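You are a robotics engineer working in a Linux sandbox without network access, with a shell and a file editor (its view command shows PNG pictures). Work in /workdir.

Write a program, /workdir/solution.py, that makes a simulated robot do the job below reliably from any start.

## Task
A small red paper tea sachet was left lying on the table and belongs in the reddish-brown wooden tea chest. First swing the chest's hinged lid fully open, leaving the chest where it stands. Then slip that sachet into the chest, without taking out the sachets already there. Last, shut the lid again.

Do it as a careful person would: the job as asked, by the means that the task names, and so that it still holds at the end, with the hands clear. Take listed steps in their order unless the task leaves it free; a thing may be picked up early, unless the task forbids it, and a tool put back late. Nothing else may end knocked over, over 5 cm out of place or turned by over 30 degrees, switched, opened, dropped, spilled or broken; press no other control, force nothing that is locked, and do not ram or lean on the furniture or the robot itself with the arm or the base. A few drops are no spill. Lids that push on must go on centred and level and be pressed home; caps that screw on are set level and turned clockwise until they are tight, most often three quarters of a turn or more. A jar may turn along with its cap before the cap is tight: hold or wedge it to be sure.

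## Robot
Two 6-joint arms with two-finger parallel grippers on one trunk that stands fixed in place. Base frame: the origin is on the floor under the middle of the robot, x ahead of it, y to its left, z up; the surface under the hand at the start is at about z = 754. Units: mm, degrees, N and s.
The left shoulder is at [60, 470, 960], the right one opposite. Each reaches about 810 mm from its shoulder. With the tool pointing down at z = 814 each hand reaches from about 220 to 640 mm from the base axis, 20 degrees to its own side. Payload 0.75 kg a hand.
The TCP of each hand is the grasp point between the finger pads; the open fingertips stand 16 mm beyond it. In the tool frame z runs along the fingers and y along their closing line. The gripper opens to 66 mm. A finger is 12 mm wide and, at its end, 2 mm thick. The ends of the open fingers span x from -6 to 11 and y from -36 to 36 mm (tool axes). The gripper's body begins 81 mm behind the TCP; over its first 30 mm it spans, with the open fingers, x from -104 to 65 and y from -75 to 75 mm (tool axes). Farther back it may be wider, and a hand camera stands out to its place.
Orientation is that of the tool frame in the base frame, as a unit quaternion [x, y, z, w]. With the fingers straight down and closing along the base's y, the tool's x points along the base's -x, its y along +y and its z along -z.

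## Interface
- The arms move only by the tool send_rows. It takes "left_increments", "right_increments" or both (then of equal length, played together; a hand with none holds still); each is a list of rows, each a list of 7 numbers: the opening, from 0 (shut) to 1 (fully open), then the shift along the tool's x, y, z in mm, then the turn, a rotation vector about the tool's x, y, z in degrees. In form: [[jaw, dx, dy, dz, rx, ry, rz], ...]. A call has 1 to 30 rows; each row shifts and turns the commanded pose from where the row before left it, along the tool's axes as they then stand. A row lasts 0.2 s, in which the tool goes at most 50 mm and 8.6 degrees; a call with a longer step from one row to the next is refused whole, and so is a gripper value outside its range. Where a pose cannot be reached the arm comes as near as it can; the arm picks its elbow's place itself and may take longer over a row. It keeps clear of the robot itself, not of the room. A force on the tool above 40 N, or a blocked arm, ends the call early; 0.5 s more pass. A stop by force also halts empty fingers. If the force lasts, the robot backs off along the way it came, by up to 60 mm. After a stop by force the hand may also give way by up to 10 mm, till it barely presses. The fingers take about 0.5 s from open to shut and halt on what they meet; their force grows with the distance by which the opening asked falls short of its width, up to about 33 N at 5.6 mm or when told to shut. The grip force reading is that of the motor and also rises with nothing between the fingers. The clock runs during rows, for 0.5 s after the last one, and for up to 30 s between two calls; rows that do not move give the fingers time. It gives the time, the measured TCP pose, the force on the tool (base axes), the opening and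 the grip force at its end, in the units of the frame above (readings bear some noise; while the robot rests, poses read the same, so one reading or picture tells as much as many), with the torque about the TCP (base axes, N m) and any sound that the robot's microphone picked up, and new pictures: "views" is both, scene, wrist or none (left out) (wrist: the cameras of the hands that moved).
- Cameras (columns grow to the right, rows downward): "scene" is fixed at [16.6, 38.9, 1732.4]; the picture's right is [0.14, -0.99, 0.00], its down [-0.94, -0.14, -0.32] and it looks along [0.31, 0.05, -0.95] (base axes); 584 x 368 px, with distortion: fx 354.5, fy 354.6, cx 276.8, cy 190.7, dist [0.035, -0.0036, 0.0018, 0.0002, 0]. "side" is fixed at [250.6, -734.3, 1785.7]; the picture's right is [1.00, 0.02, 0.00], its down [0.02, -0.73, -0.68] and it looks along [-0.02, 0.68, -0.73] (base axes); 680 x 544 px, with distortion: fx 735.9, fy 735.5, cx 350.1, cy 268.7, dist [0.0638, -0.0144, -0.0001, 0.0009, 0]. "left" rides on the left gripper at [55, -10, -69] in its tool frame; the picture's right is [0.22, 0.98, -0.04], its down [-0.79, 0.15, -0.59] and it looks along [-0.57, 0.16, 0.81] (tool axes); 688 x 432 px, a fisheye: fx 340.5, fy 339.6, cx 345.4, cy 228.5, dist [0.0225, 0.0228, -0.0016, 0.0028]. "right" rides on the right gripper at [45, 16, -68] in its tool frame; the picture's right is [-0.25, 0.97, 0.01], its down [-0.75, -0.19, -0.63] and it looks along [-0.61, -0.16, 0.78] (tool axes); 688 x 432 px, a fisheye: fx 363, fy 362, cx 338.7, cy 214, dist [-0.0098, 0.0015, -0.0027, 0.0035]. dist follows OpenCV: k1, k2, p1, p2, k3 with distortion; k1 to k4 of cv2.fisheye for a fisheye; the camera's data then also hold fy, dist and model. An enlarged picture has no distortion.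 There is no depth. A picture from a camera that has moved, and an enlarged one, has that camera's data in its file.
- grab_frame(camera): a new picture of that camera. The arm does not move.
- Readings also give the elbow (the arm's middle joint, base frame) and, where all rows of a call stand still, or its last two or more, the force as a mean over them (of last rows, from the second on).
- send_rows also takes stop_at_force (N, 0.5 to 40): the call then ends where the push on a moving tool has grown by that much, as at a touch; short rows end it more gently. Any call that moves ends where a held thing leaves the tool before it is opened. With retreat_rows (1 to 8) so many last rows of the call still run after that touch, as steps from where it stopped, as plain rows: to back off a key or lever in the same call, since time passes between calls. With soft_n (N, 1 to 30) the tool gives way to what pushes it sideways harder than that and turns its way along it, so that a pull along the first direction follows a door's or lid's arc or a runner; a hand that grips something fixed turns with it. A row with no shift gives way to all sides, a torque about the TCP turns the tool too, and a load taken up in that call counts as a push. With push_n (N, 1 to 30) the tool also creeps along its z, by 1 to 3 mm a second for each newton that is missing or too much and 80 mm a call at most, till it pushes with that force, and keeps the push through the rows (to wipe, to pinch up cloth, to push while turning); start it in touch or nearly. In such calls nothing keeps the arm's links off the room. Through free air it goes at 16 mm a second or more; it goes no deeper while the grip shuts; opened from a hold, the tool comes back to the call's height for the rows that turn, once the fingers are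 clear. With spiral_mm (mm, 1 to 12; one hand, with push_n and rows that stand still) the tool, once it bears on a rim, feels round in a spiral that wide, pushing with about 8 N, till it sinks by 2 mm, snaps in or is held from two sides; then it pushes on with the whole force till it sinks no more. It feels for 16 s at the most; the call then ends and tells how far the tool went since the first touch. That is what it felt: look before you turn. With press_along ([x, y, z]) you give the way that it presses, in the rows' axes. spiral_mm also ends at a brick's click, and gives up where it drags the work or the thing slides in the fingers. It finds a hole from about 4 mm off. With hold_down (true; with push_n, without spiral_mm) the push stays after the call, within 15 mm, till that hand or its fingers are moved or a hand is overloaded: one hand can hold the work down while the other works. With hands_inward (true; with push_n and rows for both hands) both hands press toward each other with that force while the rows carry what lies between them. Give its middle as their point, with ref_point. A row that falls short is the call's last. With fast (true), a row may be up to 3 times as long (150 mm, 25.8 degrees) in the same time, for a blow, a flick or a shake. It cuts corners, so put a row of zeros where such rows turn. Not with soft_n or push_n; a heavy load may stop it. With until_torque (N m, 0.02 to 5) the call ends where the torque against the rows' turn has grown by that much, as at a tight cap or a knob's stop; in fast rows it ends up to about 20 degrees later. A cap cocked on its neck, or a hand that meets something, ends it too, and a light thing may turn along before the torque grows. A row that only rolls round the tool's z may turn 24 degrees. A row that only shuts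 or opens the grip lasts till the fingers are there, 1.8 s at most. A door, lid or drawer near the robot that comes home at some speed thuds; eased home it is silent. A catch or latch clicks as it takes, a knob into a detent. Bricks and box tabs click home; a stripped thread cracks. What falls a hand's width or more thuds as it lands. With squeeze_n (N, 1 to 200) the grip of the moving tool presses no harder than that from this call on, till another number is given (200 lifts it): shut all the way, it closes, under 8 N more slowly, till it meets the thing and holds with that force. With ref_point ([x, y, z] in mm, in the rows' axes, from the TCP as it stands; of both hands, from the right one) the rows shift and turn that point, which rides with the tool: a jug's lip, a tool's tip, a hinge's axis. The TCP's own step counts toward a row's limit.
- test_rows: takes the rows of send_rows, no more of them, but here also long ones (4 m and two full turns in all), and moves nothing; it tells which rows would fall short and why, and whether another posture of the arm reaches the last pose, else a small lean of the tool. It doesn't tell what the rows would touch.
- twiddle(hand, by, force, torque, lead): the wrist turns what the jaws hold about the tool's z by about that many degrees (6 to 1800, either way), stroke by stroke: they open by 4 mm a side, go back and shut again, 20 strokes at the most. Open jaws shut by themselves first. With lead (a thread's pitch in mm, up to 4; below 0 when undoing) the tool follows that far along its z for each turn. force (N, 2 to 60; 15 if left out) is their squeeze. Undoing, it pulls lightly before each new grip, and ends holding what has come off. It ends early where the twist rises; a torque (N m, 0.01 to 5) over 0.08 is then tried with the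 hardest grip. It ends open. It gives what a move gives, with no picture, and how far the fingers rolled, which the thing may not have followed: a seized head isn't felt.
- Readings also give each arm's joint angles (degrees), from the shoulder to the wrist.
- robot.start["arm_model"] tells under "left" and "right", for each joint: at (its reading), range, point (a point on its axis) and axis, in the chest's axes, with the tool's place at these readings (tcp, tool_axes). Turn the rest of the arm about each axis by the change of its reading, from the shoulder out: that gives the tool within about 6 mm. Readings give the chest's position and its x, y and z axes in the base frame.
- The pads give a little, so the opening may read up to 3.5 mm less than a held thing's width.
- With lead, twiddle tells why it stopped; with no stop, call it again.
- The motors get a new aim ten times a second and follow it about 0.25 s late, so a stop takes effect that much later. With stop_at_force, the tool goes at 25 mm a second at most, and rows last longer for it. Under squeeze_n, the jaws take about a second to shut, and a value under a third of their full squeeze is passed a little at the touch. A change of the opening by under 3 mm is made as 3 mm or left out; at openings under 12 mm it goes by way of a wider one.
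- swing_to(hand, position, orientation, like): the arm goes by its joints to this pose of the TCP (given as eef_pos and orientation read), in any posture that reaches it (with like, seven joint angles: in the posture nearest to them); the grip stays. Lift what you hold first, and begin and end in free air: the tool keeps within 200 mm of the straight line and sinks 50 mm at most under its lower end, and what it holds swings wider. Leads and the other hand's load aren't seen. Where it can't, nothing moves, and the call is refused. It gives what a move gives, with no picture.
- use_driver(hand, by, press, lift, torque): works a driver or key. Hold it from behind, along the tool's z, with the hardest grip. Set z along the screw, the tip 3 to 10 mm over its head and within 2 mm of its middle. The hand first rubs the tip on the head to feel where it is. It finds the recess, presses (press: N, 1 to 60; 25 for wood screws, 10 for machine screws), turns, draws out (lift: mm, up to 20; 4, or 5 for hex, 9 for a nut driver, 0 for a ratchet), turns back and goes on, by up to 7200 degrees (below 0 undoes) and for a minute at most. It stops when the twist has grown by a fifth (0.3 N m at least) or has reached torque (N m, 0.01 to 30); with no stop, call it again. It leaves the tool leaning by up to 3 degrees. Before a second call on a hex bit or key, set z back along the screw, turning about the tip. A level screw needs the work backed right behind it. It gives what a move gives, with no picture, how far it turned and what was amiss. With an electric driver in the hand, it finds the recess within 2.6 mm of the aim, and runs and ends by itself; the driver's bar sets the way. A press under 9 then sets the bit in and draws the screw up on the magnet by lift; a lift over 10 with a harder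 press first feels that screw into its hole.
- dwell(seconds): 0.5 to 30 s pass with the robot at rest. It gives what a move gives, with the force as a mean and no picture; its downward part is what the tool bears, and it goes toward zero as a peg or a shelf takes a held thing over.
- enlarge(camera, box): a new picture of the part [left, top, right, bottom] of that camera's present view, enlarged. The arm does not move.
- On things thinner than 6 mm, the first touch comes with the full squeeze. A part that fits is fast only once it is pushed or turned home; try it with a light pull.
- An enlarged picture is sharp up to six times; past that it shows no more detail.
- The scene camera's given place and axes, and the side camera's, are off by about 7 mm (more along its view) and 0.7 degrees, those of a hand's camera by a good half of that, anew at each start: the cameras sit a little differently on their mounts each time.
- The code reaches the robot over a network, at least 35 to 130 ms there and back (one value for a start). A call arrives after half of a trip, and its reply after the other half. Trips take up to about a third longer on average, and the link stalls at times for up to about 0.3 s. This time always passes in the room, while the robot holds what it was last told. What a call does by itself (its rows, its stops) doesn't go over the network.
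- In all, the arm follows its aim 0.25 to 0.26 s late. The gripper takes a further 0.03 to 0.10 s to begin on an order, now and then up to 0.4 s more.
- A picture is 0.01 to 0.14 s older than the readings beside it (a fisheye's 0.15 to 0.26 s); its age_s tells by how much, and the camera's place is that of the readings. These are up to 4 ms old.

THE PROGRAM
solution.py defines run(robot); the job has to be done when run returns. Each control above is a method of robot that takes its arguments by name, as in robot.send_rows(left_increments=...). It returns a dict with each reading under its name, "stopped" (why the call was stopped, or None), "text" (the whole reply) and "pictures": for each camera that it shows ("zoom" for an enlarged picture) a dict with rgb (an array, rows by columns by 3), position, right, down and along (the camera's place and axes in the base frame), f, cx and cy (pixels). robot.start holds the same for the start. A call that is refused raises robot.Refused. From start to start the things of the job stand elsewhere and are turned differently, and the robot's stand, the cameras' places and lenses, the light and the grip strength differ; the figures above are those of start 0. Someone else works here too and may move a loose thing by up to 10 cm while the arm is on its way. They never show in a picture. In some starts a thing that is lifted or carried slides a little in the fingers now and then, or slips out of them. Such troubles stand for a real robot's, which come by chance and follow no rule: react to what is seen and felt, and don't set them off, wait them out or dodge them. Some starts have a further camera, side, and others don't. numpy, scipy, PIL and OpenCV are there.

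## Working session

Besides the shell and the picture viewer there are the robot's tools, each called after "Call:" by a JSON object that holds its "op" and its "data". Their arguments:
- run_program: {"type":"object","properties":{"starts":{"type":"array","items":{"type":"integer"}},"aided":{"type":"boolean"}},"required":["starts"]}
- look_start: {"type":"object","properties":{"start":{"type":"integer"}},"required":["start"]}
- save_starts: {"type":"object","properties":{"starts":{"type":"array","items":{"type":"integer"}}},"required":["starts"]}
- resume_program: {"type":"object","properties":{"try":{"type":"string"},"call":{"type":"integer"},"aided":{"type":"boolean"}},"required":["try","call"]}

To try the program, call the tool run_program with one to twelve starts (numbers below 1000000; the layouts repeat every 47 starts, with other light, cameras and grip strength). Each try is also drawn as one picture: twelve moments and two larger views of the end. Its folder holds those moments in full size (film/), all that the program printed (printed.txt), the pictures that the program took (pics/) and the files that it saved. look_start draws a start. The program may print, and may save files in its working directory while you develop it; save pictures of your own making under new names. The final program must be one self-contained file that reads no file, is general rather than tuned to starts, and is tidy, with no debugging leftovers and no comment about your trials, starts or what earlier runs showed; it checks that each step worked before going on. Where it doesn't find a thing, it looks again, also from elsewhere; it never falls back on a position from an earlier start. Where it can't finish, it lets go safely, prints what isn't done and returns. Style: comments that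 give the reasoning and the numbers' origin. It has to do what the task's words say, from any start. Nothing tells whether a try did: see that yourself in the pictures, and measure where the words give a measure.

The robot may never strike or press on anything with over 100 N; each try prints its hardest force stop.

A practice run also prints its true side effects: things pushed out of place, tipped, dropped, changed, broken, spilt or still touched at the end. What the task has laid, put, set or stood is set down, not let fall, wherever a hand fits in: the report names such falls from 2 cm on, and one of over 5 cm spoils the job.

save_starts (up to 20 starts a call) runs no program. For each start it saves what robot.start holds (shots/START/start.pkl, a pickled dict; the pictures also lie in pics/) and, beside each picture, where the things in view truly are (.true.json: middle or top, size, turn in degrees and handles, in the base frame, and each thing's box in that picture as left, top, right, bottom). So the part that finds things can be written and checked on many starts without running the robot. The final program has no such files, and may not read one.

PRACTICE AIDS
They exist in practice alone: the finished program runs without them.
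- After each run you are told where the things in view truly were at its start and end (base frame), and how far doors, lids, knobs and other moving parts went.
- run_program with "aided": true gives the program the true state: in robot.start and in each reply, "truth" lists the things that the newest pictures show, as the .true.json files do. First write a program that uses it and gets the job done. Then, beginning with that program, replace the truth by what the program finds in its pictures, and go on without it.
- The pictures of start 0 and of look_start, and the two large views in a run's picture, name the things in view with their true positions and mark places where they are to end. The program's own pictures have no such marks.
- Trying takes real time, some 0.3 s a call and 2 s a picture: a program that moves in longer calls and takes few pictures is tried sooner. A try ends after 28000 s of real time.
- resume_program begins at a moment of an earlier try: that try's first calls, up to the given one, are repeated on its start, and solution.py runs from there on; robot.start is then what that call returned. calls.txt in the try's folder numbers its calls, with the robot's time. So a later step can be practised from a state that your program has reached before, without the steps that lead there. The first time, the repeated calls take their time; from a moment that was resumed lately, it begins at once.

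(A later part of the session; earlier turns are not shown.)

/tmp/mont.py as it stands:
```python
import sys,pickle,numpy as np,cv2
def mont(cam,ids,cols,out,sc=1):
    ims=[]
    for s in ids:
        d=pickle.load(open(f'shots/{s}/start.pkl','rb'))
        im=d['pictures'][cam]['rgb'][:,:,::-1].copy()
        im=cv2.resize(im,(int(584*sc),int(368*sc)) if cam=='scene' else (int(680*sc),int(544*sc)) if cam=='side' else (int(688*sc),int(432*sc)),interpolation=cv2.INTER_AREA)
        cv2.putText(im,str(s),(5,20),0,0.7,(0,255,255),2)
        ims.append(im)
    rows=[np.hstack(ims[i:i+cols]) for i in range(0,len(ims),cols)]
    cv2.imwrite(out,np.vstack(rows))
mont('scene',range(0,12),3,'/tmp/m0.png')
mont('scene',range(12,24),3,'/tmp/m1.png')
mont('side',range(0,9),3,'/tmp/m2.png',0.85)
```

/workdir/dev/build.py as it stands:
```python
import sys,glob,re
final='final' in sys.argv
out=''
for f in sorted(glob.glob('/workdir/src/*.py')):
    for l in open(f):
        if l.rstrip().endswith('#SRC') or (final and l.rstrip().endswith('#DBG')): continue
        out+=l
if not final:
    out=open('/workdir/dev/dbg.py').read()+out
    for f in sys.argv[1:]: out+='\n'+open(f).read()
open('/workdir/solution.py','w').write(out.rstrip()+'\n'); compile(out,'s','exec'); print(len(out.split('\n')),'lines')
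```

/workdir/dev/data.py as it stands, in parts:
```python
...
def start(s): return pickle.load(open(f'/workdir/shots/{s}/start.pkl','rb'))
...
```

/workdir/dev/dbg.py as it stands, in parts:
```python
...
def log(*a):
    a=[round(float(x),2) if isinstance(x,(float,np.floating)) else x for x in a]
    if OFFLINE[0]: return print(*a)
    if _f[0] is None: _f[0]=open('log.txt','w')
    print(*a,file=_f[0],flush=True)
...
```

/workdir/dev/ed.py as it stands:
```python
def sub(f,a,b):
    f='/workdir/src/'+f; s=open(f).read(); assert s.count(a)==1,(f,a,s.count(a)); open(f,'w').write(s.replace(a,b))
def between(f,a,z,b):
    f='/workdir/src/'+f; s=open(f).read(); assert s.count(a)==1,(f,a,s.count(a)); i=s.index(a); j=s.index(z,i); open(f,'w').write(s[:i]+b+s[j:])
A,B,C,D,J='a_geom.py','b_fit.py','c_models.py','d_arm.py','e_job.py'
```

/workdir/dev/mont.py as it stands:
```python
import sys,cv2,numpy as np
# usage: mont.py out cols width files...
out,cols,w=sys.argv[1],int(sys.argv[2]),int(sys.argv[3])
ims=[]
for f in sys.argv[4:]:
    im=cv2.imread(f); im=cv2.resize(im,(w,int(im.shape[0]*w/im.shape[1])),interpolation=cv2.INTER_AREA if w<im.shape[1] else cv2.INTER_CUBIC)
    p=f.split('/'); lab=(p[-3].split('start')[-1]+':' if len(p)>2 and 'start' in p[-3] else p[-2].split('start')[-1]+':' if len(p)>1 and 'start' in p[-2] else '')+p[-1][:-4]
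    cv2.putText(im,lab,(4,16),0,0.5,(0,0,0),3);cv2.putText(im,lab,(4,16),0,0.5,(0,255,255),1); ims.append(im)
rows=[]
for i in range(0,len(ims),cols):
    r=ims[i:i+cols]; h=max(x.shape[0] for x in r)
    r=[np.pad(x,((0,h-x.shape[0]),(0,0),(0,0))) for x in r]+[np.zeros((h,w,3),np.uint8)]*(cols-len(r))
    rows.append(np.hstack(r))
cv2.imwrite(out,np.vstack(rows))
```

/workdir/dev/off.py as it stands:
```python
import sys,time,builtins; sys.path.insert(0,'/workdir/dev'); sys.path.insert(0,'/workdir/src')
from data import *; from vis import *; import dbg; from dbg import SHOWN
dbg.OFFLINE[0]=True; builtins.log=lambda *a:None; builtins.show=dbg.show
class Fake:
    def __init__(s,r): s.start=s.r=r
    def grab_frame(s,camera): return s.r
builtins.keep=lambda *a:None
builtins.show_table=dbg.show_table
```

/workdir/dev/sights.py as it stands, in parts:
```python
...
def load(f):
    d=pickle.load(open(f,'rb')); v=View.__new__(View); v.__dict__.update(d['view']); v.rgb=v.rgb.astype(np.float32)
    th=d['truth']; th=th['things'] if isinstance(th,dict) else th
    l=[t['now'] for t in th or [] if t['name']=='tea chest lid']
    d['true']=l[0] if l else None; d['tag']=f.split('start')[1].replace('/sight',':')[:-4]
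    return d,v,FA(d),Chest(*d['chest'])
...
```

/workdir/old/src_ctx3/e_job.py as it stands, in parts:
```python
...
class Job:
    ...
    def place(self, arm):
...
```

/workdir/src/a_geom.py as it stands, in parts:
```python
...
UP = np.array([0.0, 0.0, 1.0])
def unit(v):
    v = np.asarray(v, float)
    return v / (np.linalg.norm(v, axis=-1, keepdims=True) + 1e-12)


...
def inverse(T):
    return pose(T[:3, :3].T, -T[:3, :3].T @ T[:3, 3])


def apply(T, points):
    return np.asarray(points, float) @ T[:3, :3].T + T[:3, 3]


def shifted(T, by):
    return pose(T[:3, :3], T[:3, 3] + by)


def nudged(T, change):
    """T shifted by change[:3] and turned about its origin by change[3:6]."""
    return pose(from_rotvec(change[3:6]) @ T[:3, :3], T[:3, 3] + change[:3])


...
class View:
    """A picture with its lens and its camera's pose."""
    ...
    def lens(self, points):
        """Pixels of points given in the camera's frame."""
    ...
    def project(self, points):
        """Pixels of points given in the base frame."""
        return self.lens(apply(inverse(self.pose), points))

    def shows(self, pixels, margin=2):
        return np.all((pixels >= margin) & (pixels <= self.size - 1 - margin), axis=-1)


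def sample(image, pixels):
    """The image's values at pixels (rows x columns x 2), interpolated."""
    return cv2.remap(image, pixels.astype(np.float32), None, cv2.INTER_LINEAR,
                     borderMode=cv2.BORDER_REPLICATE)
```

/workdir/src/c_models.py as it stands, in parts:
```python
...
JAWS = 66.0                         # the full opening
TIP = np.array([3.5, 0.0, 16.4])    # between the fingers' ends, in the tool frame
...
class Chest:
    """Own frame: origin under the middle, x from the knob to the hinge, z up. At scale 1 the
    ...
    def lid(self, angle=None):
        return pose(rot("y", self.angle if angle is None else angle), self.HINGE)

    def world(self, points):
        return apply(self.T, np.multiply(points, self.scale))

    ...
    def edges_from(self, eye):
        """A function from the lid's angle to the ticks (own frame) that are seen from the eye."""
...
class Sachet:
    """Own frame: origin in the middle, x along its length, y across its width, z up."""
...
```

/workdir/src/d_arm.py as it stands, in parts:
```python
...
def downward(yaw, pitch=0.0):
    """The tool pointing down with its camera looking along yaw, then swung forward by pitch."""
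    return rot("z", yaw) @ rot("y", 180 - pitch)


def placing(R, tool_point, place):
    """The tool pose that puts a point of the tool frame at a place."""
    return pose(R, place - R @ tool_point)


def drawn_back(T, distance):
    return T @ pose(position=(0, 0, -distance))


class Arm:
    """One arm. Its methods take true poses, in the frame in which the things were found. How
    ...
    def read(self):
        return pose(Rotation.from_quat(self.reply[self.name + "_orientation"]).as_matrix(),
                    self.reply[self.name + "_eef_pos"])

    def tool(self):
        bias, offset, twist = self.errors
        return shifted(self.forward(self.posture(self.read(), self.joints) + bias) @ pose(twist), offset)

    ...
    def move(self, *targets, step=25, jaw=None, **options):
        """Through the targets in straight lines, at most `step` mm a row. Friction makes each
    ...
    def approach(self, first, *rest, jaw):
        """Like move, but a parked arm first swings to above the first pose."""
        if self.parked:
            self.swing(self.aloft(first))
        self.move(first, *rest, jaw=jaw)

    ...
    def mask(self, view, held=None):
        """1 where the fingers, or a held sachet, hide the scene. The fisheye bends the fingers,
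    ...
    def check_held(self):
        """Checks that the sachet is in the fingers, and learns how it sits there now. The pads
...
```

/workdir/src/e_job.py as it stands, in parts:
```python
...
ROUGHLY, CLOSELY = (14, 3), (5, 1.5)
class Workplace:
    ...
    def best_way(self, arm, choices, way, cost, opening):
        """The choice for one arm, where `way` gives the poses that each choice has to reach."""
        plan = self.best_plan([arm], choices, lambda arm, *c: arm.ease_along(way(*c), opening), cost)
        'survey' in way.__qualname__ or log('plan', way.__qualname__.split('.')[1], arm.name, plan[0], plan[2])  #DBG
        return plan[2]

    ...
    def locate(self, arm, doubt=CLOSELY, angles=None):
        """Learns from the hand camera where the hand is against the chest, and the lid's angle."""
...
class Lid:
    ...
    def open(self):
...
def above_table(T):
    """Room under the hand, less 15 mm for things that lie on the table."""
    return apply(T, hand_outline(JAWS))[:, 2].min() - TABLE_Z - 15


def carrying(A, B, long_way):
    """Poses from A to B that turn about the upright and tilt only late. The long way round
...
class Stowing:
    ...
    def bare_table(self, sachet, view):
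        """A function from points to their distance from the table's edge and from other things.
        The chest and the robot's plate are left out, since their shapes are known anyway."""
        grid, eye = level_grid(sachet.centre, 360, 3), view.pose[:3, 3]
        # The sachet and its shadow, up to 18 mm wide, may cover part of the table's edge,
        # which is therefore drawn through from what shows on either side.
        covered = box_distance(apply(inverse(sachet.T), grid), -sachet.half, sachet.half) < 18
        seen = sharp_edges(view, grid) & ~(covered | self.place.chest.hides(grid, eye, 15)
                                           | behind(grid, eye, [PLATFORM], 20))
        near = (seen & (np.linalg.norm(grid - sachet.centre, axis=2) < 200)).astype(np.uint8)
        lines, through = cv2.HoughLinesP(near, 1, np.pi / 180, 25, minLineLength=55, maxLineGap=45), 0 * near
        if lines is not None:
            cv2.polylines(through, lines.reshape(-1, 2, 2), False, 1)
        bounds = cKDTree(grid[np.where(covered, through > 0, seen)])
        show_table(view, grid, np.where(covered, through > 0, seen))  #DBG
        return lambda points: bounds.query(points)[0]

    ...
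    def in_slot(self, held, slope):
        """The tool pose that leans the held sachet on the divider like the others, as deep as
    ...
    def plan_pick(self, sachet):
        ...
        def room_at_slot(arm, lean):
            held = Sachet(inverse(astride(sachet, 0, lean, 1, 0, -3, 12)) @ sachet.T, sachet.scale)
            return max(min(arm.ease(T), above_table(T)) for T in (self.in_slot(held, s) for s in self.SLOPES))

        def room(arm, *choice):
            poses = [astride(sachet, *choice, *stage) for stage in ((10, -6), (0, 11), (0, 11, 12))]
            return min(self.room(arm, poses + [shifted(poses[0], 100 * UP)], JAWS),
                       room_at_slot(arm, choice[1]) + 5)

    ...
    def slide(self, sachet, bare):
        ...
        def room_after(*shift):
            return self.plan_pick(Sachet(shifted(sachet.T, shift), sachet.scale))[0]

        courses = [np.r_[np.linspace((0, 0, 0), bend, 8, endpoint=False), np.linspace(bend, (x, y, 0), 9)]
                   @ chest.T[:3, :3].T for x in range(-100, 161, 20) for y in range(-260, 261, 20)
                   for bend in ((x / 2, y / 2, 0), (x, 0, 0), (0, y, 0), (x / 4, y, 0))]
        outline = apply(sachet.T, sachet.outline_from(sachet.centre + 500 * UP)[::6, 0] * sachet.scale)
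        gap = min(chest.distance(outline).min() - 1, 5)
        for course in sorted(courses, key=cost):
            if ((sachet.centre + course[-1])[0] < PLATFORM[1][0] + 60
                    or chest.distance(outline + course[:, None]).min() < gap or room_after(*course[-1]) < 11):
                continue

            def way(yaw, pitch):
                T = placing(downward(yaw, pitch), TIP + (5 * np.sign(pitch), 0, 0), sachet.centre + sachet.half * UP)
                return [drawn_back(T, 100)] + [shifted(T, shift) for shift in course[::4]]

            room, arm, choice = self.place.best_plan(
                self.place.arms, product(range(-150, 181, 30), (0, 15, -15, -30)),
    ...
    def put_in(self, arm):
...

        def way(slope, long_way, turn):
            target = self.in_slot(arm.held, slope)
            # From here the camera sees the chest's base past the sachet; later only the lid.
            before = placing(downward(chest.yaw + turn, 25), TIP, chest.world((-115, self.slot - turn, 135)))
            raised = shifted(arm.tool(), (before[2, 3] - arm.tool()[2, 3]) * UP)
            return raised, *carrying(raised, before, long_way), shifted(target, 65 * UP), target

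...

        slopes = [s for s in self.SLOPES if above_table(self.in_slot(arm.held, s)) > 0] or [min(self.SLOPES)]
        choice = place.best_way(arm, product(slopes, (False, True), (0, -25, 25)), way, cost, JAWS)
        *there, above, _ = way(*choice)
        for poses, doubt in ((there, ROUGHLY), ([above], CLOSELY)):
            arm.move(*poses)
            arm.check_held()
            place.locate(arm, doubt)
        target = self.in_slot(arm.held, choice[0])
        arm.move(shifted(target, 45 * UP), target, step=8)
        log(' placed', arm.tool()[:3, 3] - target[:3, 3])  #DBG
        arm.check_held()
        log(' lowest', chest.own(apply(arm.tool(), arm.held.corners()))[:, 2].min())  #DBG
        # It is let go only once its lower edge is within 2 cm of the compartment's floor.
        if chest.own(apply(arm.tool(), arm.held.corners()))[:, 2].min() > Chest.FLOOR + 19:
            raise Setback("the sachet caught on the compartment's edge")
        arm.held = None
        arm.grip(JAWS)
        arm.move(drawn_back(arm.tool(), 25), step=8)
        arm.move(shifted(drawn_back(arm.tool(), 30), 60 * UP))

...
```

```bash
cd /workdir && grep -n -E "^sachet|plan pick|plan slide|SETBACK|STOP|TRUTH|fit|down|sight sachet|HELD" runs/021_start16/log.txt | sed -n '18,75p' | cut -c1-200; ls runs/021_start16 | head -80
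```

```text
80:   TRUTH chest moved [0.  1.  0.  0.4] lid 92.0 sachet [331.0, -122.0, 746.0] 57.0 0 59.0
82:   TRUTH chest moved [0.  1.  0.  0.4] lid 92.0 sachet [331.0, -122.0, 746.0] 57.0 0 59.0
85:sachet scene [ 332.6 -141.6  752.5] -33.71 w 57.45 57.86 0.84
86:plan pick right 10.7 (0, 0, -1) 33.54
90:   [fit11]
91:  sight sachet [-1.9  0.3 -2.7] [-0.1  2.7 -0.2] share 0.92
93:   [fit12]
94:  sight sachet [-1.2  1.7 -0.2] [ 0.  -0.3 -0.1] share 0.9
97:SETBACK the fingers met nothing where they came down
102:   TRUTH chest moved [0.  1.  0.  0.4] lid 92.0 sachet [331.0, -122.0, 746.0] 57.0 0 59.0
105:sachet scene [ 332.4 -141.9  752.5] -33.73 w 57.46 57.86 0.85
106:plan pick right 10.73 (180, 0, -1) 31.89
107:plan slide right 13.7 (0, 0) [-42.2  70.8   0. ] [-84.4 141.7   0. ] 214.14
110:   [fit14]
111:  sight sachet [ 0.8 -2.2 -1.3] [-1.5  0.9 -0.1] share 0.92
113:   [fit15]
114:  sight sachet [-1.4  2.8  0.4] [-0.1 -0.6 -0.2] share 0.89
116: down -1.05
117:   TRUTH chest moved [0.  1.  0.  0.4] lid 92.0 sachet [332.0, -121.0, 746.0] 57.0 0 59.0
121:   TRUTH chest moved [0.  1.  0.  0.4] lid 92.0 sachet [256.0, 12.0, 746.0] 57.0 0 59.0
124:sachet scene [258.9  -9.4 752.5] -33.43 w 57.66 57.86 0.93
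125:plan pick right 8.14 (0, 0, -1) 57.31
128:   [fit17]
129:  sight sachet [3.9 1.3 0.1] [ 0.3 -0.5  0.2] share 0.92
131:   [fit18]
132:  sight sachet [-0.3  1.2  0.4] [ 0.2 -0.3 -0.1] share 0.9
139:   [fit19]
140: HELD [ 4.8 -0.3 15.6] [ 9.6 -0.1 -0.8  1.1 -4.   0.9] 0.19 0.89 56.7
141:   TRUTH chest moved [0.  1.  0.  0.4] lid 92.0 sachet [265.0, 17.0, 763.0] 58.0 0 59.0
143:STOP stopped in row 16 (right hand): the held thing left the tool; the commanded pose is now the measured one ['clock: 157.6', "right joints allow a turn about the tool's z of: [130.0, -210.0]", '
144:SETBACK stopped in row 16 (right hand): the held thing left the tool; the commanded pose is now the measured one
150:   TRUTH chest moved [0.  1.  0.  0.4] lid 92.0 sachet [349.0, 4.0, 746.0] 101.0 0 59.0
153:sachet scene [350.6 -17.5 752.5] 11.05 w 57.79 57.87 0.95
154:plan pick right 7.82 (180, 0, 1) 123.04
157:   [fit21]
158:  sight sachet [1.1 0.2 0.2] [-0.4 -0.9 -0. ] share 0.92
160:   [fit22]
161:  sight sachet [-1.3 -0.9  0.9] [ 0.1  0.6 -0.4] share 0.82
168:   [fit23]
169: HELD [17.1 -0.1 16. ] [-2.6 -0.4 -1.5  1.3 -2.7 -1.4] 0.24 0.88 56.7
170:   TRUTH chest moved [0.  1.  0.  0.4] lid 92.0 sachet [343.0, 16.0, 760.0] 98.0 1 59.0
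173:   [fit24]
174: HELD [16.5 -0.4 16.1] [ 0.6  0.  -0.   0.3 -0.5  1.3] 0.55 0.89 56.7
175:   TRUTH chest moved [0.  1.  0.  0.4] lid 92.0 sachet [424.0, 29.0, 865.0] -71.0 27 59.0
176:   [fit25]
179:   [fit26]
180: HELD [18.  -0.3 15.5] [-1.5 -0.   1.3 -1.1 -2.2 -0.6] 0.68 0.8 56.7
181:   TRUTH chest moved [0.  1.  0.  0.4] lid 92.0
182:   [fit27]
186:   [fit28]
187: HELD [14.3 -0.6 15. ] [ 2.3 -0.1 -0.6 -0.7  7.3  0.1] 0.47 0.51 56.7
188:   TRUTH chest moved [0.  1.  0.  0.4] lid 92.0
196:   TRUTH chest moved [-4.  -9.   0.  -2.4] lid 92.0 sachet [498.0, 64.0, 772.0] -48.0 38 59.0
200:   TRUTH chest moved [-4.  -9.   0.  -2.4] lid 92.0 sachet [498.0, 64.0, 772.0] -48.0 38 59.0
203:   [fit29]
206:   TRUTH chest moved [-4.  -9.   0.  -2.4] lid 92.0 sachet [498.0, 64.0, 772.0] -48.0 38 59.0
210:   [fit30]
214:   [fit31]
calls.txt
film
film.png
fit01_chest.jpg
fit02_chest.jpg
fit03_chest.jpg
fit04_chest.jpg
fit05_chest.jpg
fit06_chest.jpg
fit07_chest.jpg
fit08_chest.jpg
fit09_chest.jpg
fit10_table.jpg
fit11_sachet.jpg
fit12_sachet.jpg
fit13_table.jpg
fit14_sachet.jpg
fit15_sachet.jpg
fit16_table.jpg
fit17_sachet.jpg
fit18_sachet.jpg
fit19_held.jpg
fit20_table.jpg
fit21_sachet.jpg
fit22_sachet.jpg
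fit23_held.jpg
fit24_held.jpg
fit25_chest.jpg
fit26_held.jpg
fit27_chest.jpg
fit28_held.jpg
fit29_chest.jpg
fit30_chest.jpg
fit31_chest.jpg
fit32_chest.jpg
fit33_chest.jpg
fit34_chest.jpg
fit35_chest.jpg
fit36_chest.jpg
log.txt
pics
printed.txt
sight01.pkl
sight02.pkl
sight03.pkl
sight04.pkl
sight05.pkl
sight06.pkl
sight07.pkl
sight08.pkl
sight09.pkl
sight10.pkl
sight11.pkl
sight12.pkl
sight13.pkl
sight14.pkl
sight15.pkl
sight16.pkl
sight17.pkl
sight18.pkl
sight19.pkl
solution.py
```

```bash
cd /workdir && grep -n -B14 -A8 SETBACK runs/021_start27/log.txt | cut -c1-220
```

```text
99-   TRUTH chest moved [1.  2.  0.  0.8] lid 92.0 sachet [334.0, -159.0, 765.0] -28.0 0 59.0
100-plan put_in right 15.26 (58, False, 0)
101-  move r 109.9 [335.4 -33.  898.1] err [ 0.3 -0.7 -1.4] [ 0.   0.4 -0.2] F [10.6, 16.9, -2.4] op 57.1 q [ 61.  25.  90. -16.  47.  29.]
102-   [fit14]
103- HELD [13.2 -1.1 17.8] [ 1.9 -0.4  0.   1.7  2.6 -1. ] 0.74 0.69 57.1
104-   TRUTH chest moved [1.  2.  0.  0.8] lid 92.0 sachet [327.0, -43.0, 870.0] -53.0 25 59.0
105-   [fit15]
106-  sight chest [-11.7  -8.8   1.8] [ 0.2  3.1 -0.6] angle 90.81 share 0.74
107-  move r 115.3 [402.6  16.  875.4] err [-2.2  1.6 -1.8] [0.2 0.2 0. ] F [-7.7, -11.2, 6.3] op 57.1 q [  61.   37.   96. -130.   26.  136.]
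108-   [fit16]
109- HELD [17.4 -0.7 18.3] [-3.1  0.5  0.9 -0.4 -6.   1.6] 0.66 0.82 57.1
110-   TRUTH chest moved [1.  2.  0.  0.8] lid 92.0 sachet [419.0, 30.0, 846.0] -51.0 66 59.0
111-   [fit17]
112-  sight chest [ 2.2 -1.  -5.4] [-1.9 -1.8 -1.9] angle 91.0 share 0.35
113:SETBACK the hand camera does not show the chest where it was
114-  move r 119.4 [400.9  18.1 890. ] err [-0.8  0.4 -2.1] [-0.   0.5 -0.2] F [-0.4, -2.8, -8.2] op 57.1 q [  61.   35.   96. -125.   24.  131.]
115-plan put_in right 14.18 (58, False, 0)
116-  move r 122.9 [335.4 -33.  898.1] err [-1.7 -1.1 -1.3] [0.1 0.2 0. ] F [-8.8, -14.3, -0.9] op 57.1 q [ 61.  26.  90. -19.  44.  32.]
117-   [fit18]
118- HELD [14.3 -1.  18.2] [ 3.4 -0.8 -1.8  0.5  6.6 -1.8] 0.54 0.74 57.1
119-   TRUTH chest moved [1.  2.  0.  0.8] lid 92.0 sachet [338.0, -34.0, 868.0] -54.0 28 59.0
120-   [fit19]
121-  sight chest [24.1 13.7 -5.4] [-0.3 -1.6  0.6] angle 90.8 share 0.78
```

```bash
cd /workdir && python3 dev/mont.py /tmp/m.png 3 460 runs/021_start16/fit10_table.jpg runs/021_start16/fit13_table.jpg runs/021_start16/fit16_table.jpg runs/021_start27/fit15_chest.jpg runs/021_start27/fit17_chest.jpg runs/021_start27/fit21_chest.jpg; sed -n '183,197p' runs/021_start16/log.txt | cut -c1-200; sed -n '121,140p' runs/021_start27/log.txt | cut -c1-200
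```

```text
  sight chest [-2.7  3.1  5.4] [1.6 1.5 0.8] angle 91.98 share 0.78
  move r 202.5 [514.   57.  810.9] err [ 0.7 -1.4 -3.3] [0.1 0.2 0.2] F [-6.0, -13.6, 11.6] op 56.7 q [ 53.  60.  58. -51.  11.  52.]
 placed [ 0.7 -1.4 -3.3]
   [fit28]
 HELD [14.3 -0.6 15. ] [ 2.3 -0.1 -0.6 -0.7  7.3  0.1] 0.47 0.51 56.7
   TRUTH chest moved [0.  1.  0.  0.4] lid 92.0
 lowest 7.26
  grip 204.9 66.0 {} 63.6 0.0
  move r 206.5 [500.2  41.9 822.1] err [-1.2 -1.3 -6.8] [ 0.1  0.6 -0.2] F [7.6, 14.0, -15.3] op 65.7 q [ 53.  55.  68. -69.   9.  70.]
  move r 207.9 [481.2  24.  892.9] err [ 0.2 -0.6 -5.7] [ 0.1  0.6 -0.2] F [9.5, 15.3, -10.3] op 65.7 q [ 54.  43.  76. -49.  12.  50.]
  move r 209.3 [ 481.4   23.4 1040. ] err [-2.3 -0.9 -3. ] [-0.2  0.3 -0.3] F [-1.0, -2.6, -8.6] op 65.7 q [ 54.  33.  64. -18.  32.  17.]
  swing r 211.3 [ 268.5 -434.9 1071.9] [ 4.3  1.3 -3.5] [ 13. -26. 114.  -4.  94.  13.] None
chest scene [454.4 143.4 750. ] 42.33 0.96 91.28 0.8
   TRUTH chest moved [-4.  -9.   0.  -2.4] lid 92.0 sachet [498.0, 64.0, 772.0] -48.0 38 59.0
 slots [263.9 257.2 245.9 237.8  54.8  48.4  44.1  44.8]
  sight chest [24.1 13.7 -5.4] [-0.3 -1.6  0.6] angle 90.8 share 0.78
  move r 127.9 [406.1  17.5 878.3] err [-1.8 -1.9 -4.4] [-0.2  0.7  0.6] F [1.8, 2.9, 4.5] op 57.1 q [  61.   32.   99. -103.   19.  112.]
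   [fit20]
 HELD [16.9 -0.8 18.3] [-3.2  0.4  0.9  0.5 -6.1  1.7] 0.63 0.8 57.1
   TRUTH chest moved [1.  2.  0.  0.8] lid 92.0
   [fit21]
  sight chest [-7.6 -2.   3.3] [ 1.2 -0.2  0.1] angle 90.86 share 0.86
  move r 133.7 [405.4  17.5 812.8] err [ 0.2  0.8 -1.9] [-0.4  0.1 -0.1] F [-7.5, -10.8, 8.2] op 57.1 q [  60.   42.   97. -130.   23.  139.]
 placed [ 0.2  0.8 -1.9]
   [fit22]
 HELD [17.3 -1.  17.6] [-0.4 -0.1  0.7  0.8  0.1  0.5] 0.64 0.7 57.1
   TRUTH chest moved [1.  2.  0.  0.8] lid 92.0
 lowest 8.49
  grip 136.6 66.0 {} 65.7 0.0
  move r 138.1 [390.6   5.1 824.7] err [-1.3 -0.4 -4.4] [ 0.1  0.4 -0.5] F [8.1, 13.0, -9.2] op 66.0 q [  62.   38.  102. -129.   24.  139.]
  move r 139.6 [369.9 -10.6 897.4] err [-0.7 -1.  -2.4] [-0.1  0.2 -0.3] F [7.9, 12.5, -7.6] op 66.0 q [  63.   25.  108. -107.   21.  116.]
  move r 141.0 [ 369.2  -11.6 1040. ] err [-1.   0.8 -3.5] [ 0.2  0.  -0.2] F [1.5, -0.5, -8.9] op 66.0 q [ 63.  11.  97. -48.  29.  53.]
  swing r 143.2 [ 270.  -461.9 1079.8] [ 4.1  0.8 -3.9] [  5. -25. 112.  -3.  97.   1.] None
chest scene [367.2 120.1 750. ] 35.43 0.98 89.63 0.82
   TRUTH chest moved [1.  0.  0.  0.5] lid 92.0 sachet [396.0, 8.0, 773.0] -54.0 38 59.0
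```

View /tmp/m.png

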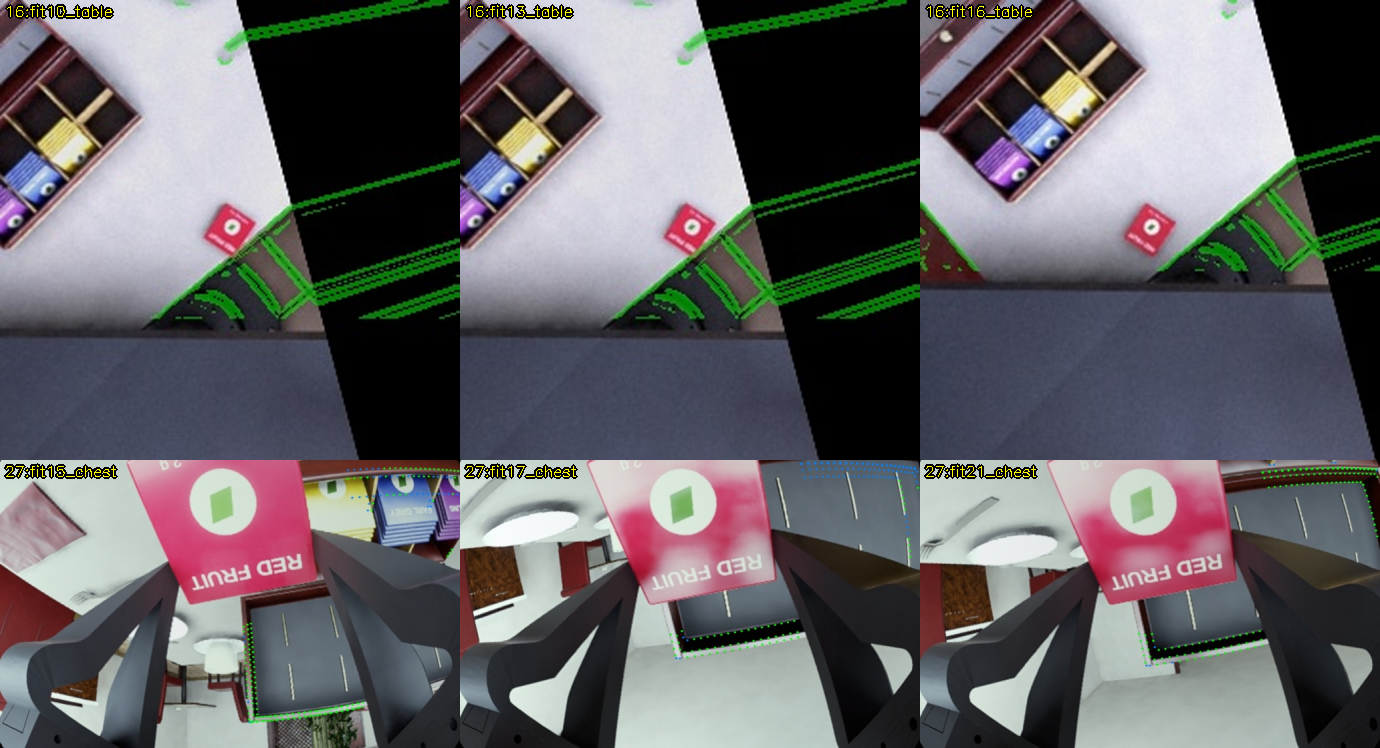

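```bash
cd /workdir && cat > dev/putin.py <<'E'
import sys,glob,re
for r in sys.argv[1:]:
  for d in sorted(glob.glob('/workdir/runs/%03d_start*'%int(r))):
    on=0;o=[]
    for l in open(d+'/log.txt'):
        l=re.sub(r'\[ +','[',re.sub(' +',' ',l.strip()))
        if l.startswith('plan put_in'): on=1; o.append(l[12:])
        elif on and l.startswith('sight chest'): o.append(l[12:].split(']')[0]+'] '+l.split()[-1])
        elif l.startswith('lowest'): on=0; o.append(l)
    print(d.split('/')[-1],*o)
E
python3 dev/putin.py 17 18 19 20 21
```

```text
017_start1
017_start12
017_start27
017_start7
017_start8
017_start9
018_start0 lowest [[-6.4 -81. 67.5]
018_start11
018_start23 lowest [[-6.4 -76.5 64.4]
018_start33 lowest [[-4.5 -80.4 71.6]
018_start39 lowest [[-7.6 -77.5 65.3]
018_start42 lowest [[2.6 -80.9 64.1]
018_start7 lowest [[5.4 -81.2 78.1]
019_start0 right 15.31 (58, False, 0) [3.5 0.1 4.6] 0.85 [-3.9 1.7 -1.1] 0.88 lowest 8.01
019_start11 left 30.32 (58, False, 0) [2. 5.2 -7.7] 0.74 [3.7 18.5 -3.6] 0.76 lowest 19.02
019_start21
019_start33 right 6.83 (58, False, 0) [1.3 -0.5 0.7] 0.68 [0.8 7.1 6.5] 0.8 lowest 16.67
019_start42 right 13.76 (58, False, 0) [5.3 -1.5 -1.3] 0.72 [1.7 0.5 -0.1] 0.83 lowest 8.71
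019_start7 left 10.78 (58, False, 0) [-5.4 0.8 -2.7] 0.61 [-1.7 -1.3 7.8] 0.73 lowest 11.8
020_start11 left 14.11 (58, False, 0) [3.8 -0.9 1.9] 0.7 [-4.2 0.2 1.7] 0.8 lowest 14.7
020_start12 right 14.98 (58, False, 0) [3.4 1.8 5.1] 0.72 [-2.1 1.9 -3.6] 0.8 lowest 12.14
020_start16 right 4.37 (44, False, 0) [1.6 -2.9 -7.2] 0.73 [0. -1.3 6. ] 0.78 lowest 13.92
020_start21 right 8.99 (58, False, 0) [-1.7 0.8 -2.2] 0.73 [3.4 -3. 0.8] 0.71 lowest 5.27
020_start43 right 13.69 (58, False, 0) [7.7 -6.5 19.6] 0.69 [-7.5 7.1 -9.7] 0.73 lowest 14.53
020_start8 left 24.37 (51, False, 0) [-2.2 1.1 -4.4] 0.74 [-1.5 -0.7 4. ] 0.82 lowest 18.73
021_start16 right 7.44 (58, False, 25) right -4.56 (58, False, -25) [2.8 -6. -6.7] 0.78 [-2.7 3.1 5.4] 0.78 lowest 7.26
021_start27 right 15.26 (58, False, 0) [-11.7 -8.8 1.8] 0.74 [2.2 -1. -5.4] 0.35 right 14.18 (58, False, 0) [24.1 13.7 -5.4] 0.78 [-7.6 -2. 3.3] 0.86 lowest 8.49
021_start45 left 12.09 (58, False, 0) [2.9 -3. -0.9] 0.66 [1.2 -0.5 2. ] 0.77 lowest 6.77
021_start5 right 25.54 (58, False, 0) [4.4 -1.6 1.7] 0.76 [-0.7 -1.6 -2. ] 0.81 lowest 13.33
021_start54 right 25.23 (58, False, 0) [-4.1 1.9 0.2] 0.81 [-0.8 -1.5 1.3] 0.8 lowest 11.67
021_start6 right 12.55 (58, False, 0) [-1.6 2.4 -2.2] 0.73 [-5.8 -2. 2.3] 0.68 lowest 22.58
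```

```bash
cd /workdir/dev && cat > t_look.py <<'E'
from off import *; from e_job import *
import pickle,glob
ps=[pickle.load(open(f,'rb')) for f in sorted(glob.glob('/workdir/runs/021_start27/sight*.pkl'))]
p=[p for p in ps if p['held']][0]
v=View.__new__(View); v.__dict__.update(p['view']); chest=Chest(*p['chest']); held=Sachet(*p['held'])
arm=Arm(Fake(start(27)),'right'); arm.camera=p['camera']; arm.reply=dict(arm.reply); arm.reply['right_opening']=57
m=arm.mask(v,held); out=[]
for back,y,z,pitch,turn in [(115,-109,135,25,0),(115,0,135,25,0),(150,0,135,25,0),(150,-109,135,25,0),(115,0,135,10,0),(115,-109,135,10,0),(115,0,135,0,0),(150,0,135,10,0),(115,-50,135,10,0),(130,0,110,10,0),(115,0,170,10,0),(115,-109,135,10,25)]:
    T=placing(downward(chest.yaw+turn,pitch),TIP,chest.world((-back,y,z))); C=T@arm.camera
    shape=chest.edges_from(C[:3,3])
    model=lambda x: apply(inverse(nudged(T,x)@arm.camera)@chest.T, shape(92)*chest.scale)
    px=v.lens(model(np.zeros(6))); at=px[:,0]; ok=v.shows(at)&(sample(m,at[None])[0]==0)
    n=unit(px[:,1]-px[:,0])[:,::-1]*[-1,1]
    J=np.column_stack([np.sum((v.lens(model(d*.01)[:,0])-at)*n,1)*100 for d in np.eye(6)])[ok]
    sd=np.sqrt(np.diag(np.linalg.inv(J.T@J/25)))
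    im=np.dstack([m*90]*3).astype(np.uint8)
    for q in at[ok]: cv2.circle(im,(int(q[0]),int(q[1])),2,(0,255,0),-1)
    cv2.putText(im,'%s n=%d sd %s'%((back,y,z,pitch,turn),ok.sum(),sd[:3].round(1)),(5,420),0,.75,(0,255,255),2); out.append(cv2.resize(im,None,fx=.6,fy=.6,interpolation=cv2.INTER_AREA))
cv2.imwrite('/tmp/m.png',np.vstack([np.hstack(out[i:i+3]) for i in range(0,len(out),3)]))
E
python3 t_look.py
```

```text
(no output)
```

View /tmp/m.png

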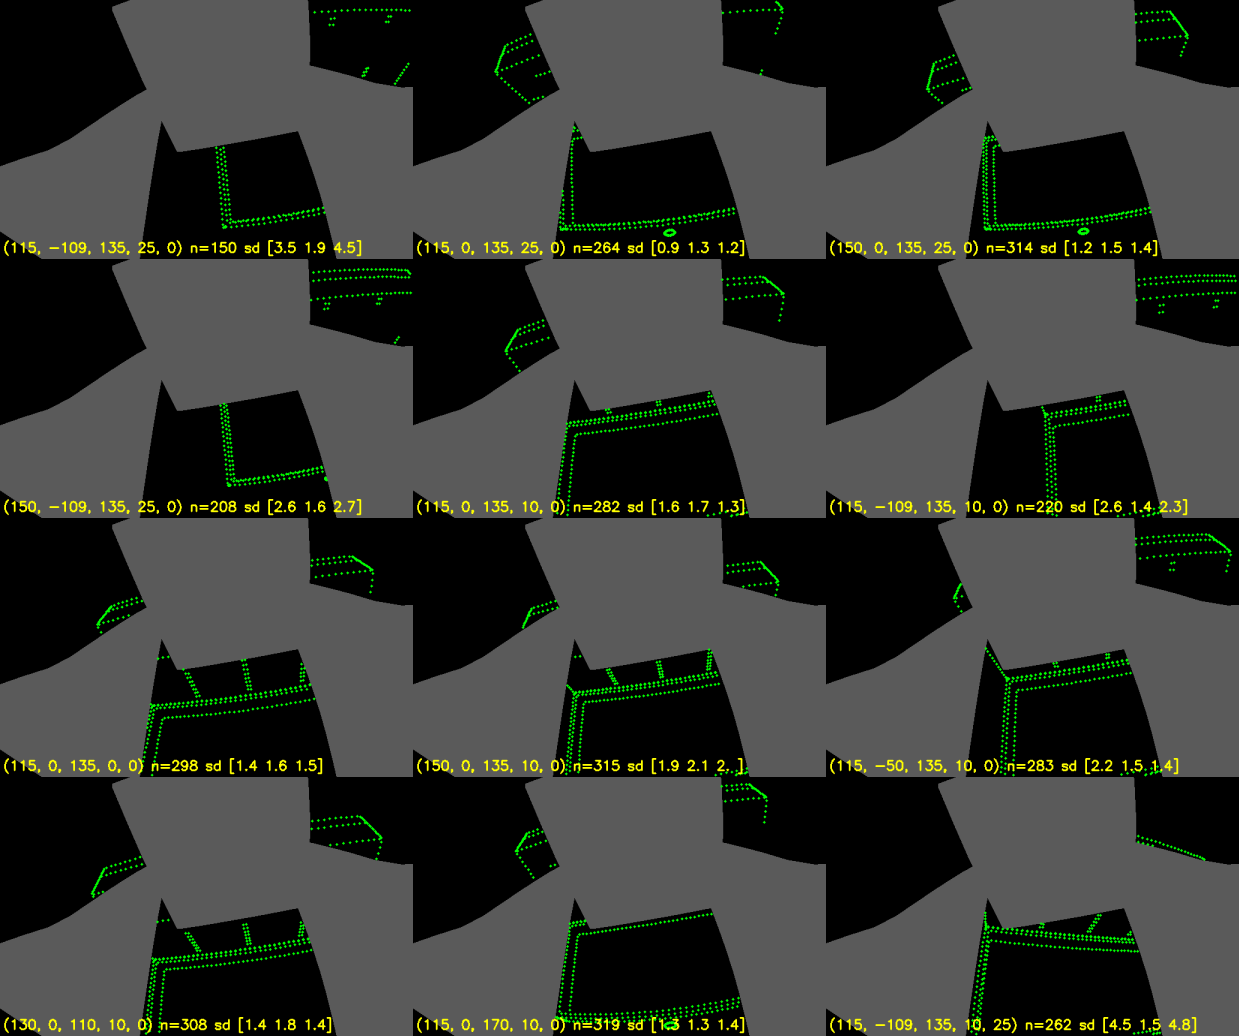

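```bash
cd /workdir/dev && python3 - <<'E'
from ed import *
between(J,"        def way(slope, long_way, turn):","        target = self.in_slot(arm.held, choice[0])",'''        def in_front(y, turn):
            return placing(downward(chest.yaw + turn, 25), TIP, chest.world((-125, y - turn, 130)))

        def way(slope, long_way, aside, turn):
            target, lookout = self.in_slot(arm.held, slope), in_front(aside * self.slot, turn)
            raised = shifted(arm.tool(), (lookout[2, 3] - arm.tool()[2, 3]) * UP)
            return (raised, *carrying(raised, lookout, long_way),
                    in_front(self.slot, turn), shifted(target, 65 * UP), target)

        def cost(slope, long_way, aside, turn):
            # From the middle the camera sees both ends of the base past the sachet, which fixes
            # the hand three times as well. Over the compartment it sees only the lid.
            return self.SLOPES.index(slope) / 2 + long_way + 5 * aside + abs(turn) / 20

        slopes = [s for s in self.SLOPES if above_table(self.in_slot(arm.held, s)) > 0] or [min(self.SLOPES)]
        choice = place.best_way(arm, product(slopes, (False, True), (0, 0.5, 1), (0, -25, 25)), way, cost, JAWS)
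        poses = way(*choice)
        for leg, doubt in ((poses[:-3], ROUGHLY), (poses[-3:-1], CLOSELY)):
            arm.move(*leg)
            arm.check_held()
            place.locate(arm, doubt)
''')
sub(J,"        arm.move(drawn_back(arm.tool(), 25), step=8)\n","        # Upward too, lest the sagging fingers drag the chest by its dividers.\n        arm.move(shifted(drawn_back(arm.tool(), 25), 12 * UP), step=8)\n")
sub(J,"        for course in sorted(courses, key=cost):\n","        for wanted, course in product((11, 6), sorted(courses, key=cost)):\n")
sub(J,"room_after(*course[-1]) < 11)","room_after(*course[-1]) < wanted)")
sub(J,"room_at_slot(arm, choice[1]) + 5)","2 * room_at_slot(arm, choice[1]) + 5)")
sub(J,"""        bounds = cKDTree(grid[np.where(covered, through > 0, seen)])
""","""        bounds = cKDTree(grid[np.where(covered, through > 0, seen) | ~view.shows(view.project(grid))])
""")
E
cat t_plan.py; grep -n -E "^sachet|plan pick|plan slide|slid|TRUTH" ../runs/021_start54/log.txt | sed -n '8,40p' | cut -c1-200
```

```text
from off import *; import e_job; from e_job import *
o=[]; builtins.log=lambda *a: a[0].startswith(('plan','  ways')) and o.append(' '.join(str(np.round(x).astype(int).tolist()) if not isinstance(x,str) else x[:6] for x in a[1:]).replace(', ',',')); builtins.tell=lambda j:0
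def mv(self,*T,**k):
    at=self.tool()
    for t in T:
        for P in poses_between(at,t,15):
            e=self.ease(P,0)
            if e<-3 and abs(self.posture(P)[4])>2: bad.append((self.name[0],sys._getframe(1).f_code.co_name,round(e)))
        at=t
    self.T=T[-1]; self.parked=False
def sw(self,T):
    e=self.ease(T,0)
    if e<-3: bad.append((self.name[0],'swing '+sys._getframe(2).f_code.co_name,round(e),tuple(self.posture(T).round().tolist())))
    self.T=T; self.parked=False
Arm.move=mv; Arm.swing=sw; Arm.grip=lambda *a,**k:None; Arm.tool=lambda s:s.T; Arm.look=lambda s:None
Arm.sight_sachet=lambda s,*a:(s.T,1); Arm.learn=lambda *a:None
def loc(self,arm,doubt=None,angles=None):
    if angles is not None: self.chest.angle=nxt.pop(0)
Workplace.locate=loc
if __name__=='__main__':
  for st in map(int,sys.argv[1:]) if sys.argv[1:] else range(47):
    p=Workplace(Fake(start(st))); p.chest,ts=tchest(st); p.chest.T[2,3]=750; o.clear(); t0=time.time(); bad=[]
    L,S=Lid(p),Stowing(p); S.slot=-109; nxt=[p.chest.angle,45,75,92,92,45,0]
    park=lambda:[a.park() for a in p.arms]
    for a in p.arms: a.T=a.read()
    sa=Sachet(pose(rot('z',ts['yaw']+90),ts['centre'][:2]+[752.5]),p.chest.scale)
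    park(); L.open(); park(); n=len(o)
    room,arm,ch=S.plan_pick(sa)
    if room<6: S.slide(sa,lambda p:99+0*p[...,0]) or o.append('NOSLIDE')
    else: o.append(f'{arm.name} {room:.0f} {ch}'); S.pick(sa,arm,ch); S.put_in(arm)
    m=len(o); park(); L.shut(); park()
    w={}
    for b in bad: w[b[:2]]=min(w.get(b[:2],(0,)),b[2:])
    print(st,*o[n:m],sep='|',end=' '); print(w or '',round(time.time()-t0))
73:   TRUTH chest moved [4.  2.  0.  1.1] lid 92.0 sachet [224.0, 3.0, 742.0] -172.0 0 57.0
77:   TRUTH chest moved [4.  2.  0.  1.1] lid 92.0 sachet [224.0, 3.0, 742.0] -172.0 0 57.0
79:   TRUTH chest moved [4.  2.  0.  1.1] lid 92.0 sachet [224.0, 3.0, 742.0] -172.0 0 57.0
82:sachet scene [ 220.6 -266.6  752.5] -95.11 w 54.19 56.59 0.55
83:sachet scene [ 217.9 -318.6  752.5] -92.42 w 48.6 56.59 0.37
84:sachet scene [ 222.2 -389.5  752.5] -89.91 w 55.85 56.59 0.34
85:sachet scene [219.7  16.4 752.5] -82.02 w 56.14 56.59 0.84
86:plan pick right -21.56 (0, -10, 1) 249.0
87:plan slide right 18.06 (150, 15) [   8.8 -161.     0. ] [  68.7 -165.2    0. ] 221.25
97:   TRUTH chest moved [4.  2.  0.  1.1] lid 92.0 sachet [225.0, 7.0, 742.0] -172.0 0 57.0
100: slid
101:   TRUTH chest moved [7.  4.  0.  2.3] lid 92.0 sachet [281.0, -129.0, 742.0] -154.0 0 57.0
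104:sachet scene [ 220.4 -266.7  752.5] -94.73 w 54.52 56.59 0.54
105:sachet scene [ 277.7 -114.6  752.5] -63.54 w 56.07 56.59 0.93
106:plan pick right -10.06 (0, -20, 1) 123.0
107:plan slide right 13.27 (30, 0) [ -2.1 -29.9   0. ] [ -4.2 -59.9   0. ] 60.0
117:   TRUTH chest moved [7.  4.  0.  2.3] lid 92.0 sachet [282.0, -129.0, 742.0] -154.0 0 57.0
120: slid
121:   TRUTH chest moved [7.  4.  0.  2.3] lid 92.0 sachet [280.0, -181.0, 742.0] -155.0 0 57.0
124:sachet scene [ 220.5 -266.7  752.5] -95.14 w 54.38 56.59 0.55
125:sachet scene [ 276.5 -166.   752.5] -64.55 w 56.03 56.59 0.93
126:plan pick right 14.55 (0, 0, 1) 74.09
142:   TRUTH chest moved [7.  4.  0.  2.3] lid 92.0 sachet [266.0, -192.0, 759.0] -155.0 0 57.0
147:   TRUTH chest moved [7.  4.  0.  2.3] lid 92.0 sachet [259.0, -70.0, 864.0] -95.0 25 57.0
153:   TRUTH chest moved [7.  4.  0.  2.3] lid 92.0
160:   TRUTH chest moved [7.  4.  0.  2.3] lid 92.0
168:   TRUTH chest moved [4.  2.  0.  1.1] lid 92.0 sachet [345.0, -77.0, 768.0] -94.0 39 57.0
172:   TRUTH chest moved [4.  2.  0.  1.1] lid 92.0 sachet [345.0, -77.0, 768.0] -94.0 39 57.0
178:   TRUTH chest moved [4.  2.  0.  1.1] lid 92.0 sachet [345.0, -77.0, 768.0] -94.0 39 57.0
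191:   TRUTH chest moved [4.  2.  0.  1.1] lid 92.0 sachet [344.0, -77.0, 768.0] -94.0 38 57.0
203:   TRUTH chest moved [4.  2.  0.  1.1] lid 92.0 sachet [341.0, -77.0, 766.0] -94.0 35 57.0
209:   TRUTH chest moved [4.  2.  0.  1.1] lid 92.0 sachet [340.0, -77.0, 766.0] -94.0 35 57.0
219:   TRUTH chest moved [4.  2.  0.  1.1] lid 44.8 sachet [340.0, -77.0, 766.0] -94.0 35 57.0
```

```bash
cd /workdir/dev && python3 - <<'E'
s=open('t_plan.py').read()
s=s.replace("Workplace.locate=loc\n","Workplace.locate=loc\ndef cd(arm,sachet,hover,T,jaw): arm.approach(hover,T,jaw=jaw); return 0\nStowing.come_down=staticmethod(cd)\n")
open('t_plan.py','w').write(s)
E
(python3 t_plan.py $(seq 0 23) > /tmp/p1 2>&1 &  python3 t_plan.py $(seq 24 46) > /tmp/p2 2>&1; wait); cat /tmp/p1 /tmp/p2 | cut -c1-170
```

```text
0|right 19 [180,0] [10,0,0] [20,-1,0] 20  3
Traceback (most recent call last):
  File "/workdir/dev/t_plan.py", line 32, in <module>
    else: o.append(f'{arm.name} {room:.0f} {ch}'); S.pick(sa,arm,ch); S.put_in(arm)
                                                   ~~~~~~^^^^^^^^^^^
  File "/workdir/src/e_job.py", line 513, in pick
    arm.check_held()
    ~~~~~~~~~~~~~~^^
  File "/workdir/src/d_arm.py", line 279, in check_held
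    edges, held = Edges(view), self.held
                  ~~~~~^^^^^^
  File "/workdir/src/b_fit.py", line 22, in __init__
    image = 100 * np.log(view.rgb + 30)     # edges in shade then count like lit ones
                         ^^^^^^^^
AttributeError: 'NoneType' object has no attribute 'rgb'
Traceback (most recent call last):
  File "/workdir/dev/t_plan.py", line 32, in <module>
    else: o.append(f'{arm.name} {room:.0f} {ch}'); S.pick(sa,arm,ch); S.put_in(arm)
                                                   ~~~~~~^^^^^^^^^^^
  File "/workdir/src/e_job.py", line 513, in pick
    arm.check_held()
    ~~~~~~~~~~~~~~^^
  File "/workdir/src/d_arm.py", line 279, in check_held
    edges, held = Edges(view), self.held
                  ~~~~~^^^^^^
  File "/workdir/src/b_fit.py", line 22, in __init__
    image = 100 * np.log(view.rgb + 30)     # edges in shade then count like lit ones
                         ^^^^^^^^
AttributeError: 'NoneType' object has no attribute 'rgb'
```

```bash
cd /workdir/dev && sed -i 's/^Workplace.locate=loc$/Workplace.locate=loc; Arm.check_held=lambda s:None/' t_plan.py
(python3 t_plan.py $(seq 0 23) > /tmp/p1 2>&1 &  python3 t_plan.py $(seq 24 46) > /tmp/p2 2>&1; wait); cat /tmp/p1 /tmp/p2 | cut -c1-170
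```

```text
0|right 19 [180,0] [10,0,0] [20,-1,0] 20  3
1|left 14 (0, 0, -1)|put_in left 27 [58,0,0,0]  3
2|left 24 [-150,0] [-10,-1,0] [-20,-3,0] 20  3
3|left 12 (180, -10, -1)|put_in left 11 [58,1,0,0]  3
4|left 17 (0, 0, 1)|put_in left 18 [58,1,0,0]  3
5|right 28 (180, 0, -1)|put_in right 25 [58,0,0,0]  3
6|right 25 (180, 0, -1)|put_in right 7 [58,0,0,25]  3
7|left 19 [180,0] [30,98,0] [60,195,0] 204  4
8|left 25 (0, 0, -1)|put_in left 21 [51,0,0,0]  3
9|right 16 [30,15] [-17,-15,0] [-34,-29,0] 45  3
10|right 30 (180, 0, -1)|put_in right 13 [58,0,0,0]  3
11|left 20 [180,0] [30,2,0] [60,5,0] 60  3
12|right 15 (0, 0, -1)|put_in right 13 [58,0,0,25]  3
13|right 20 (0, 0, 1)|put_in right 21 [58,0,0,25]  3
14|right 20 [-60,0] [-20,-3,0] [-40,-5,0] 40  3
15|right 17 (180, -20, 1)|put_in right 13 [58,0,0,25]  3
16|right 21 (0, 0, -1)|put_in right 8 [51,0,0,0]  3
17|left 16 (180, -10, -1)|put_in left 32 [58,0,0,0] {('r', 'park'): (-3,)} 3
18|left 16 (0, 0, -1)|put_in left 4 [58,0,0,0]  3
19|right 12 (0, 0, 1)|put_in right 8 [58,0,1,0]  3
20|left 21 (0, 0, -1)|put_in left 18 [58,0,0,0]  3
21|right 18 (0, 0, -1)|put_in right 7 [58,0,0,0]  3
22|right 22 (180, 0, -1)|put_in right 10 [58,0,0,25]  3
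23|left 19 [180,0] [20,4,0] [39,8,0] 40  3
24|left 15 (180, 0, 1)|put_in left 16 [58,0,0,0]  3
25|right 16 [-150,-15] [-18,8,0] [-36,17,0] 40  3
26|left 9 (0, 0, -1)|put_in left 6 [58,0,0,0]  3
27|right 34 (0, 0, -1)|put_in right 16 [58,0,0,0]  3
28|left 12 (0, -20, -1)|put_in left 33 [58,0,0,0]  3
29|left 20 [-150,0] [-9,-21,0] [-18,-41,0] 45  3
30|right 17 (0, 0, -1)|put_in right 22 [58,0,0,25]  3
31|right 21 [-60,0] [-10,-2,0] [-19,-5,0] 20  3
32|left 23 (0, 0, -1)|put_in left 28 [58,0,0,0]  3
33|right 11 [-150,0] [0,-50,0] [0,-100,0] 100  4
34|left 23 (0, 0, -1)|put_in left 18 [58,0,0,0]  3
35|left 18 [-60,15] [-11,9,0] [-22,18,0] 28  3
36|left 27 (0, 0, -1)|put_in left 22 [58,0,0,0]  3
37|right 31 (0, 0, -1)|put_in right 21 [58,0,0,25]  3
38|right 26 (0, 0, -1)|put_in right 19 [58,0,0,25]  3
39|right 12 [-90,0] [-11,9,0] [-22,18,0] 28  3
40|right 12 (0, 0, -1)|put_in right 4 [58,0,0,25]  3
41|left 27 (0, 0, -1)|put_in left 28 [58,0,0,0]  3
42|left 15 [180,0] [30,-4,0] [60,-7,0] 60  3
43|right 16 (0, 0, 1)|put_in right 7 [58,0,0,0]  3
44|left 11 (180, 0, 1)|put_in left 3 [58,0,0,0]  3
45|left 14 (0, 0, -1)|put_in left 13 [58,1,0,0]  3
46|right 8 (0, 0, 1)|put_in right 21 [58,0,0,25]  3
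```

```bash
cd /workdir && python3 dev/build.py
```

```text
1477 lines
```

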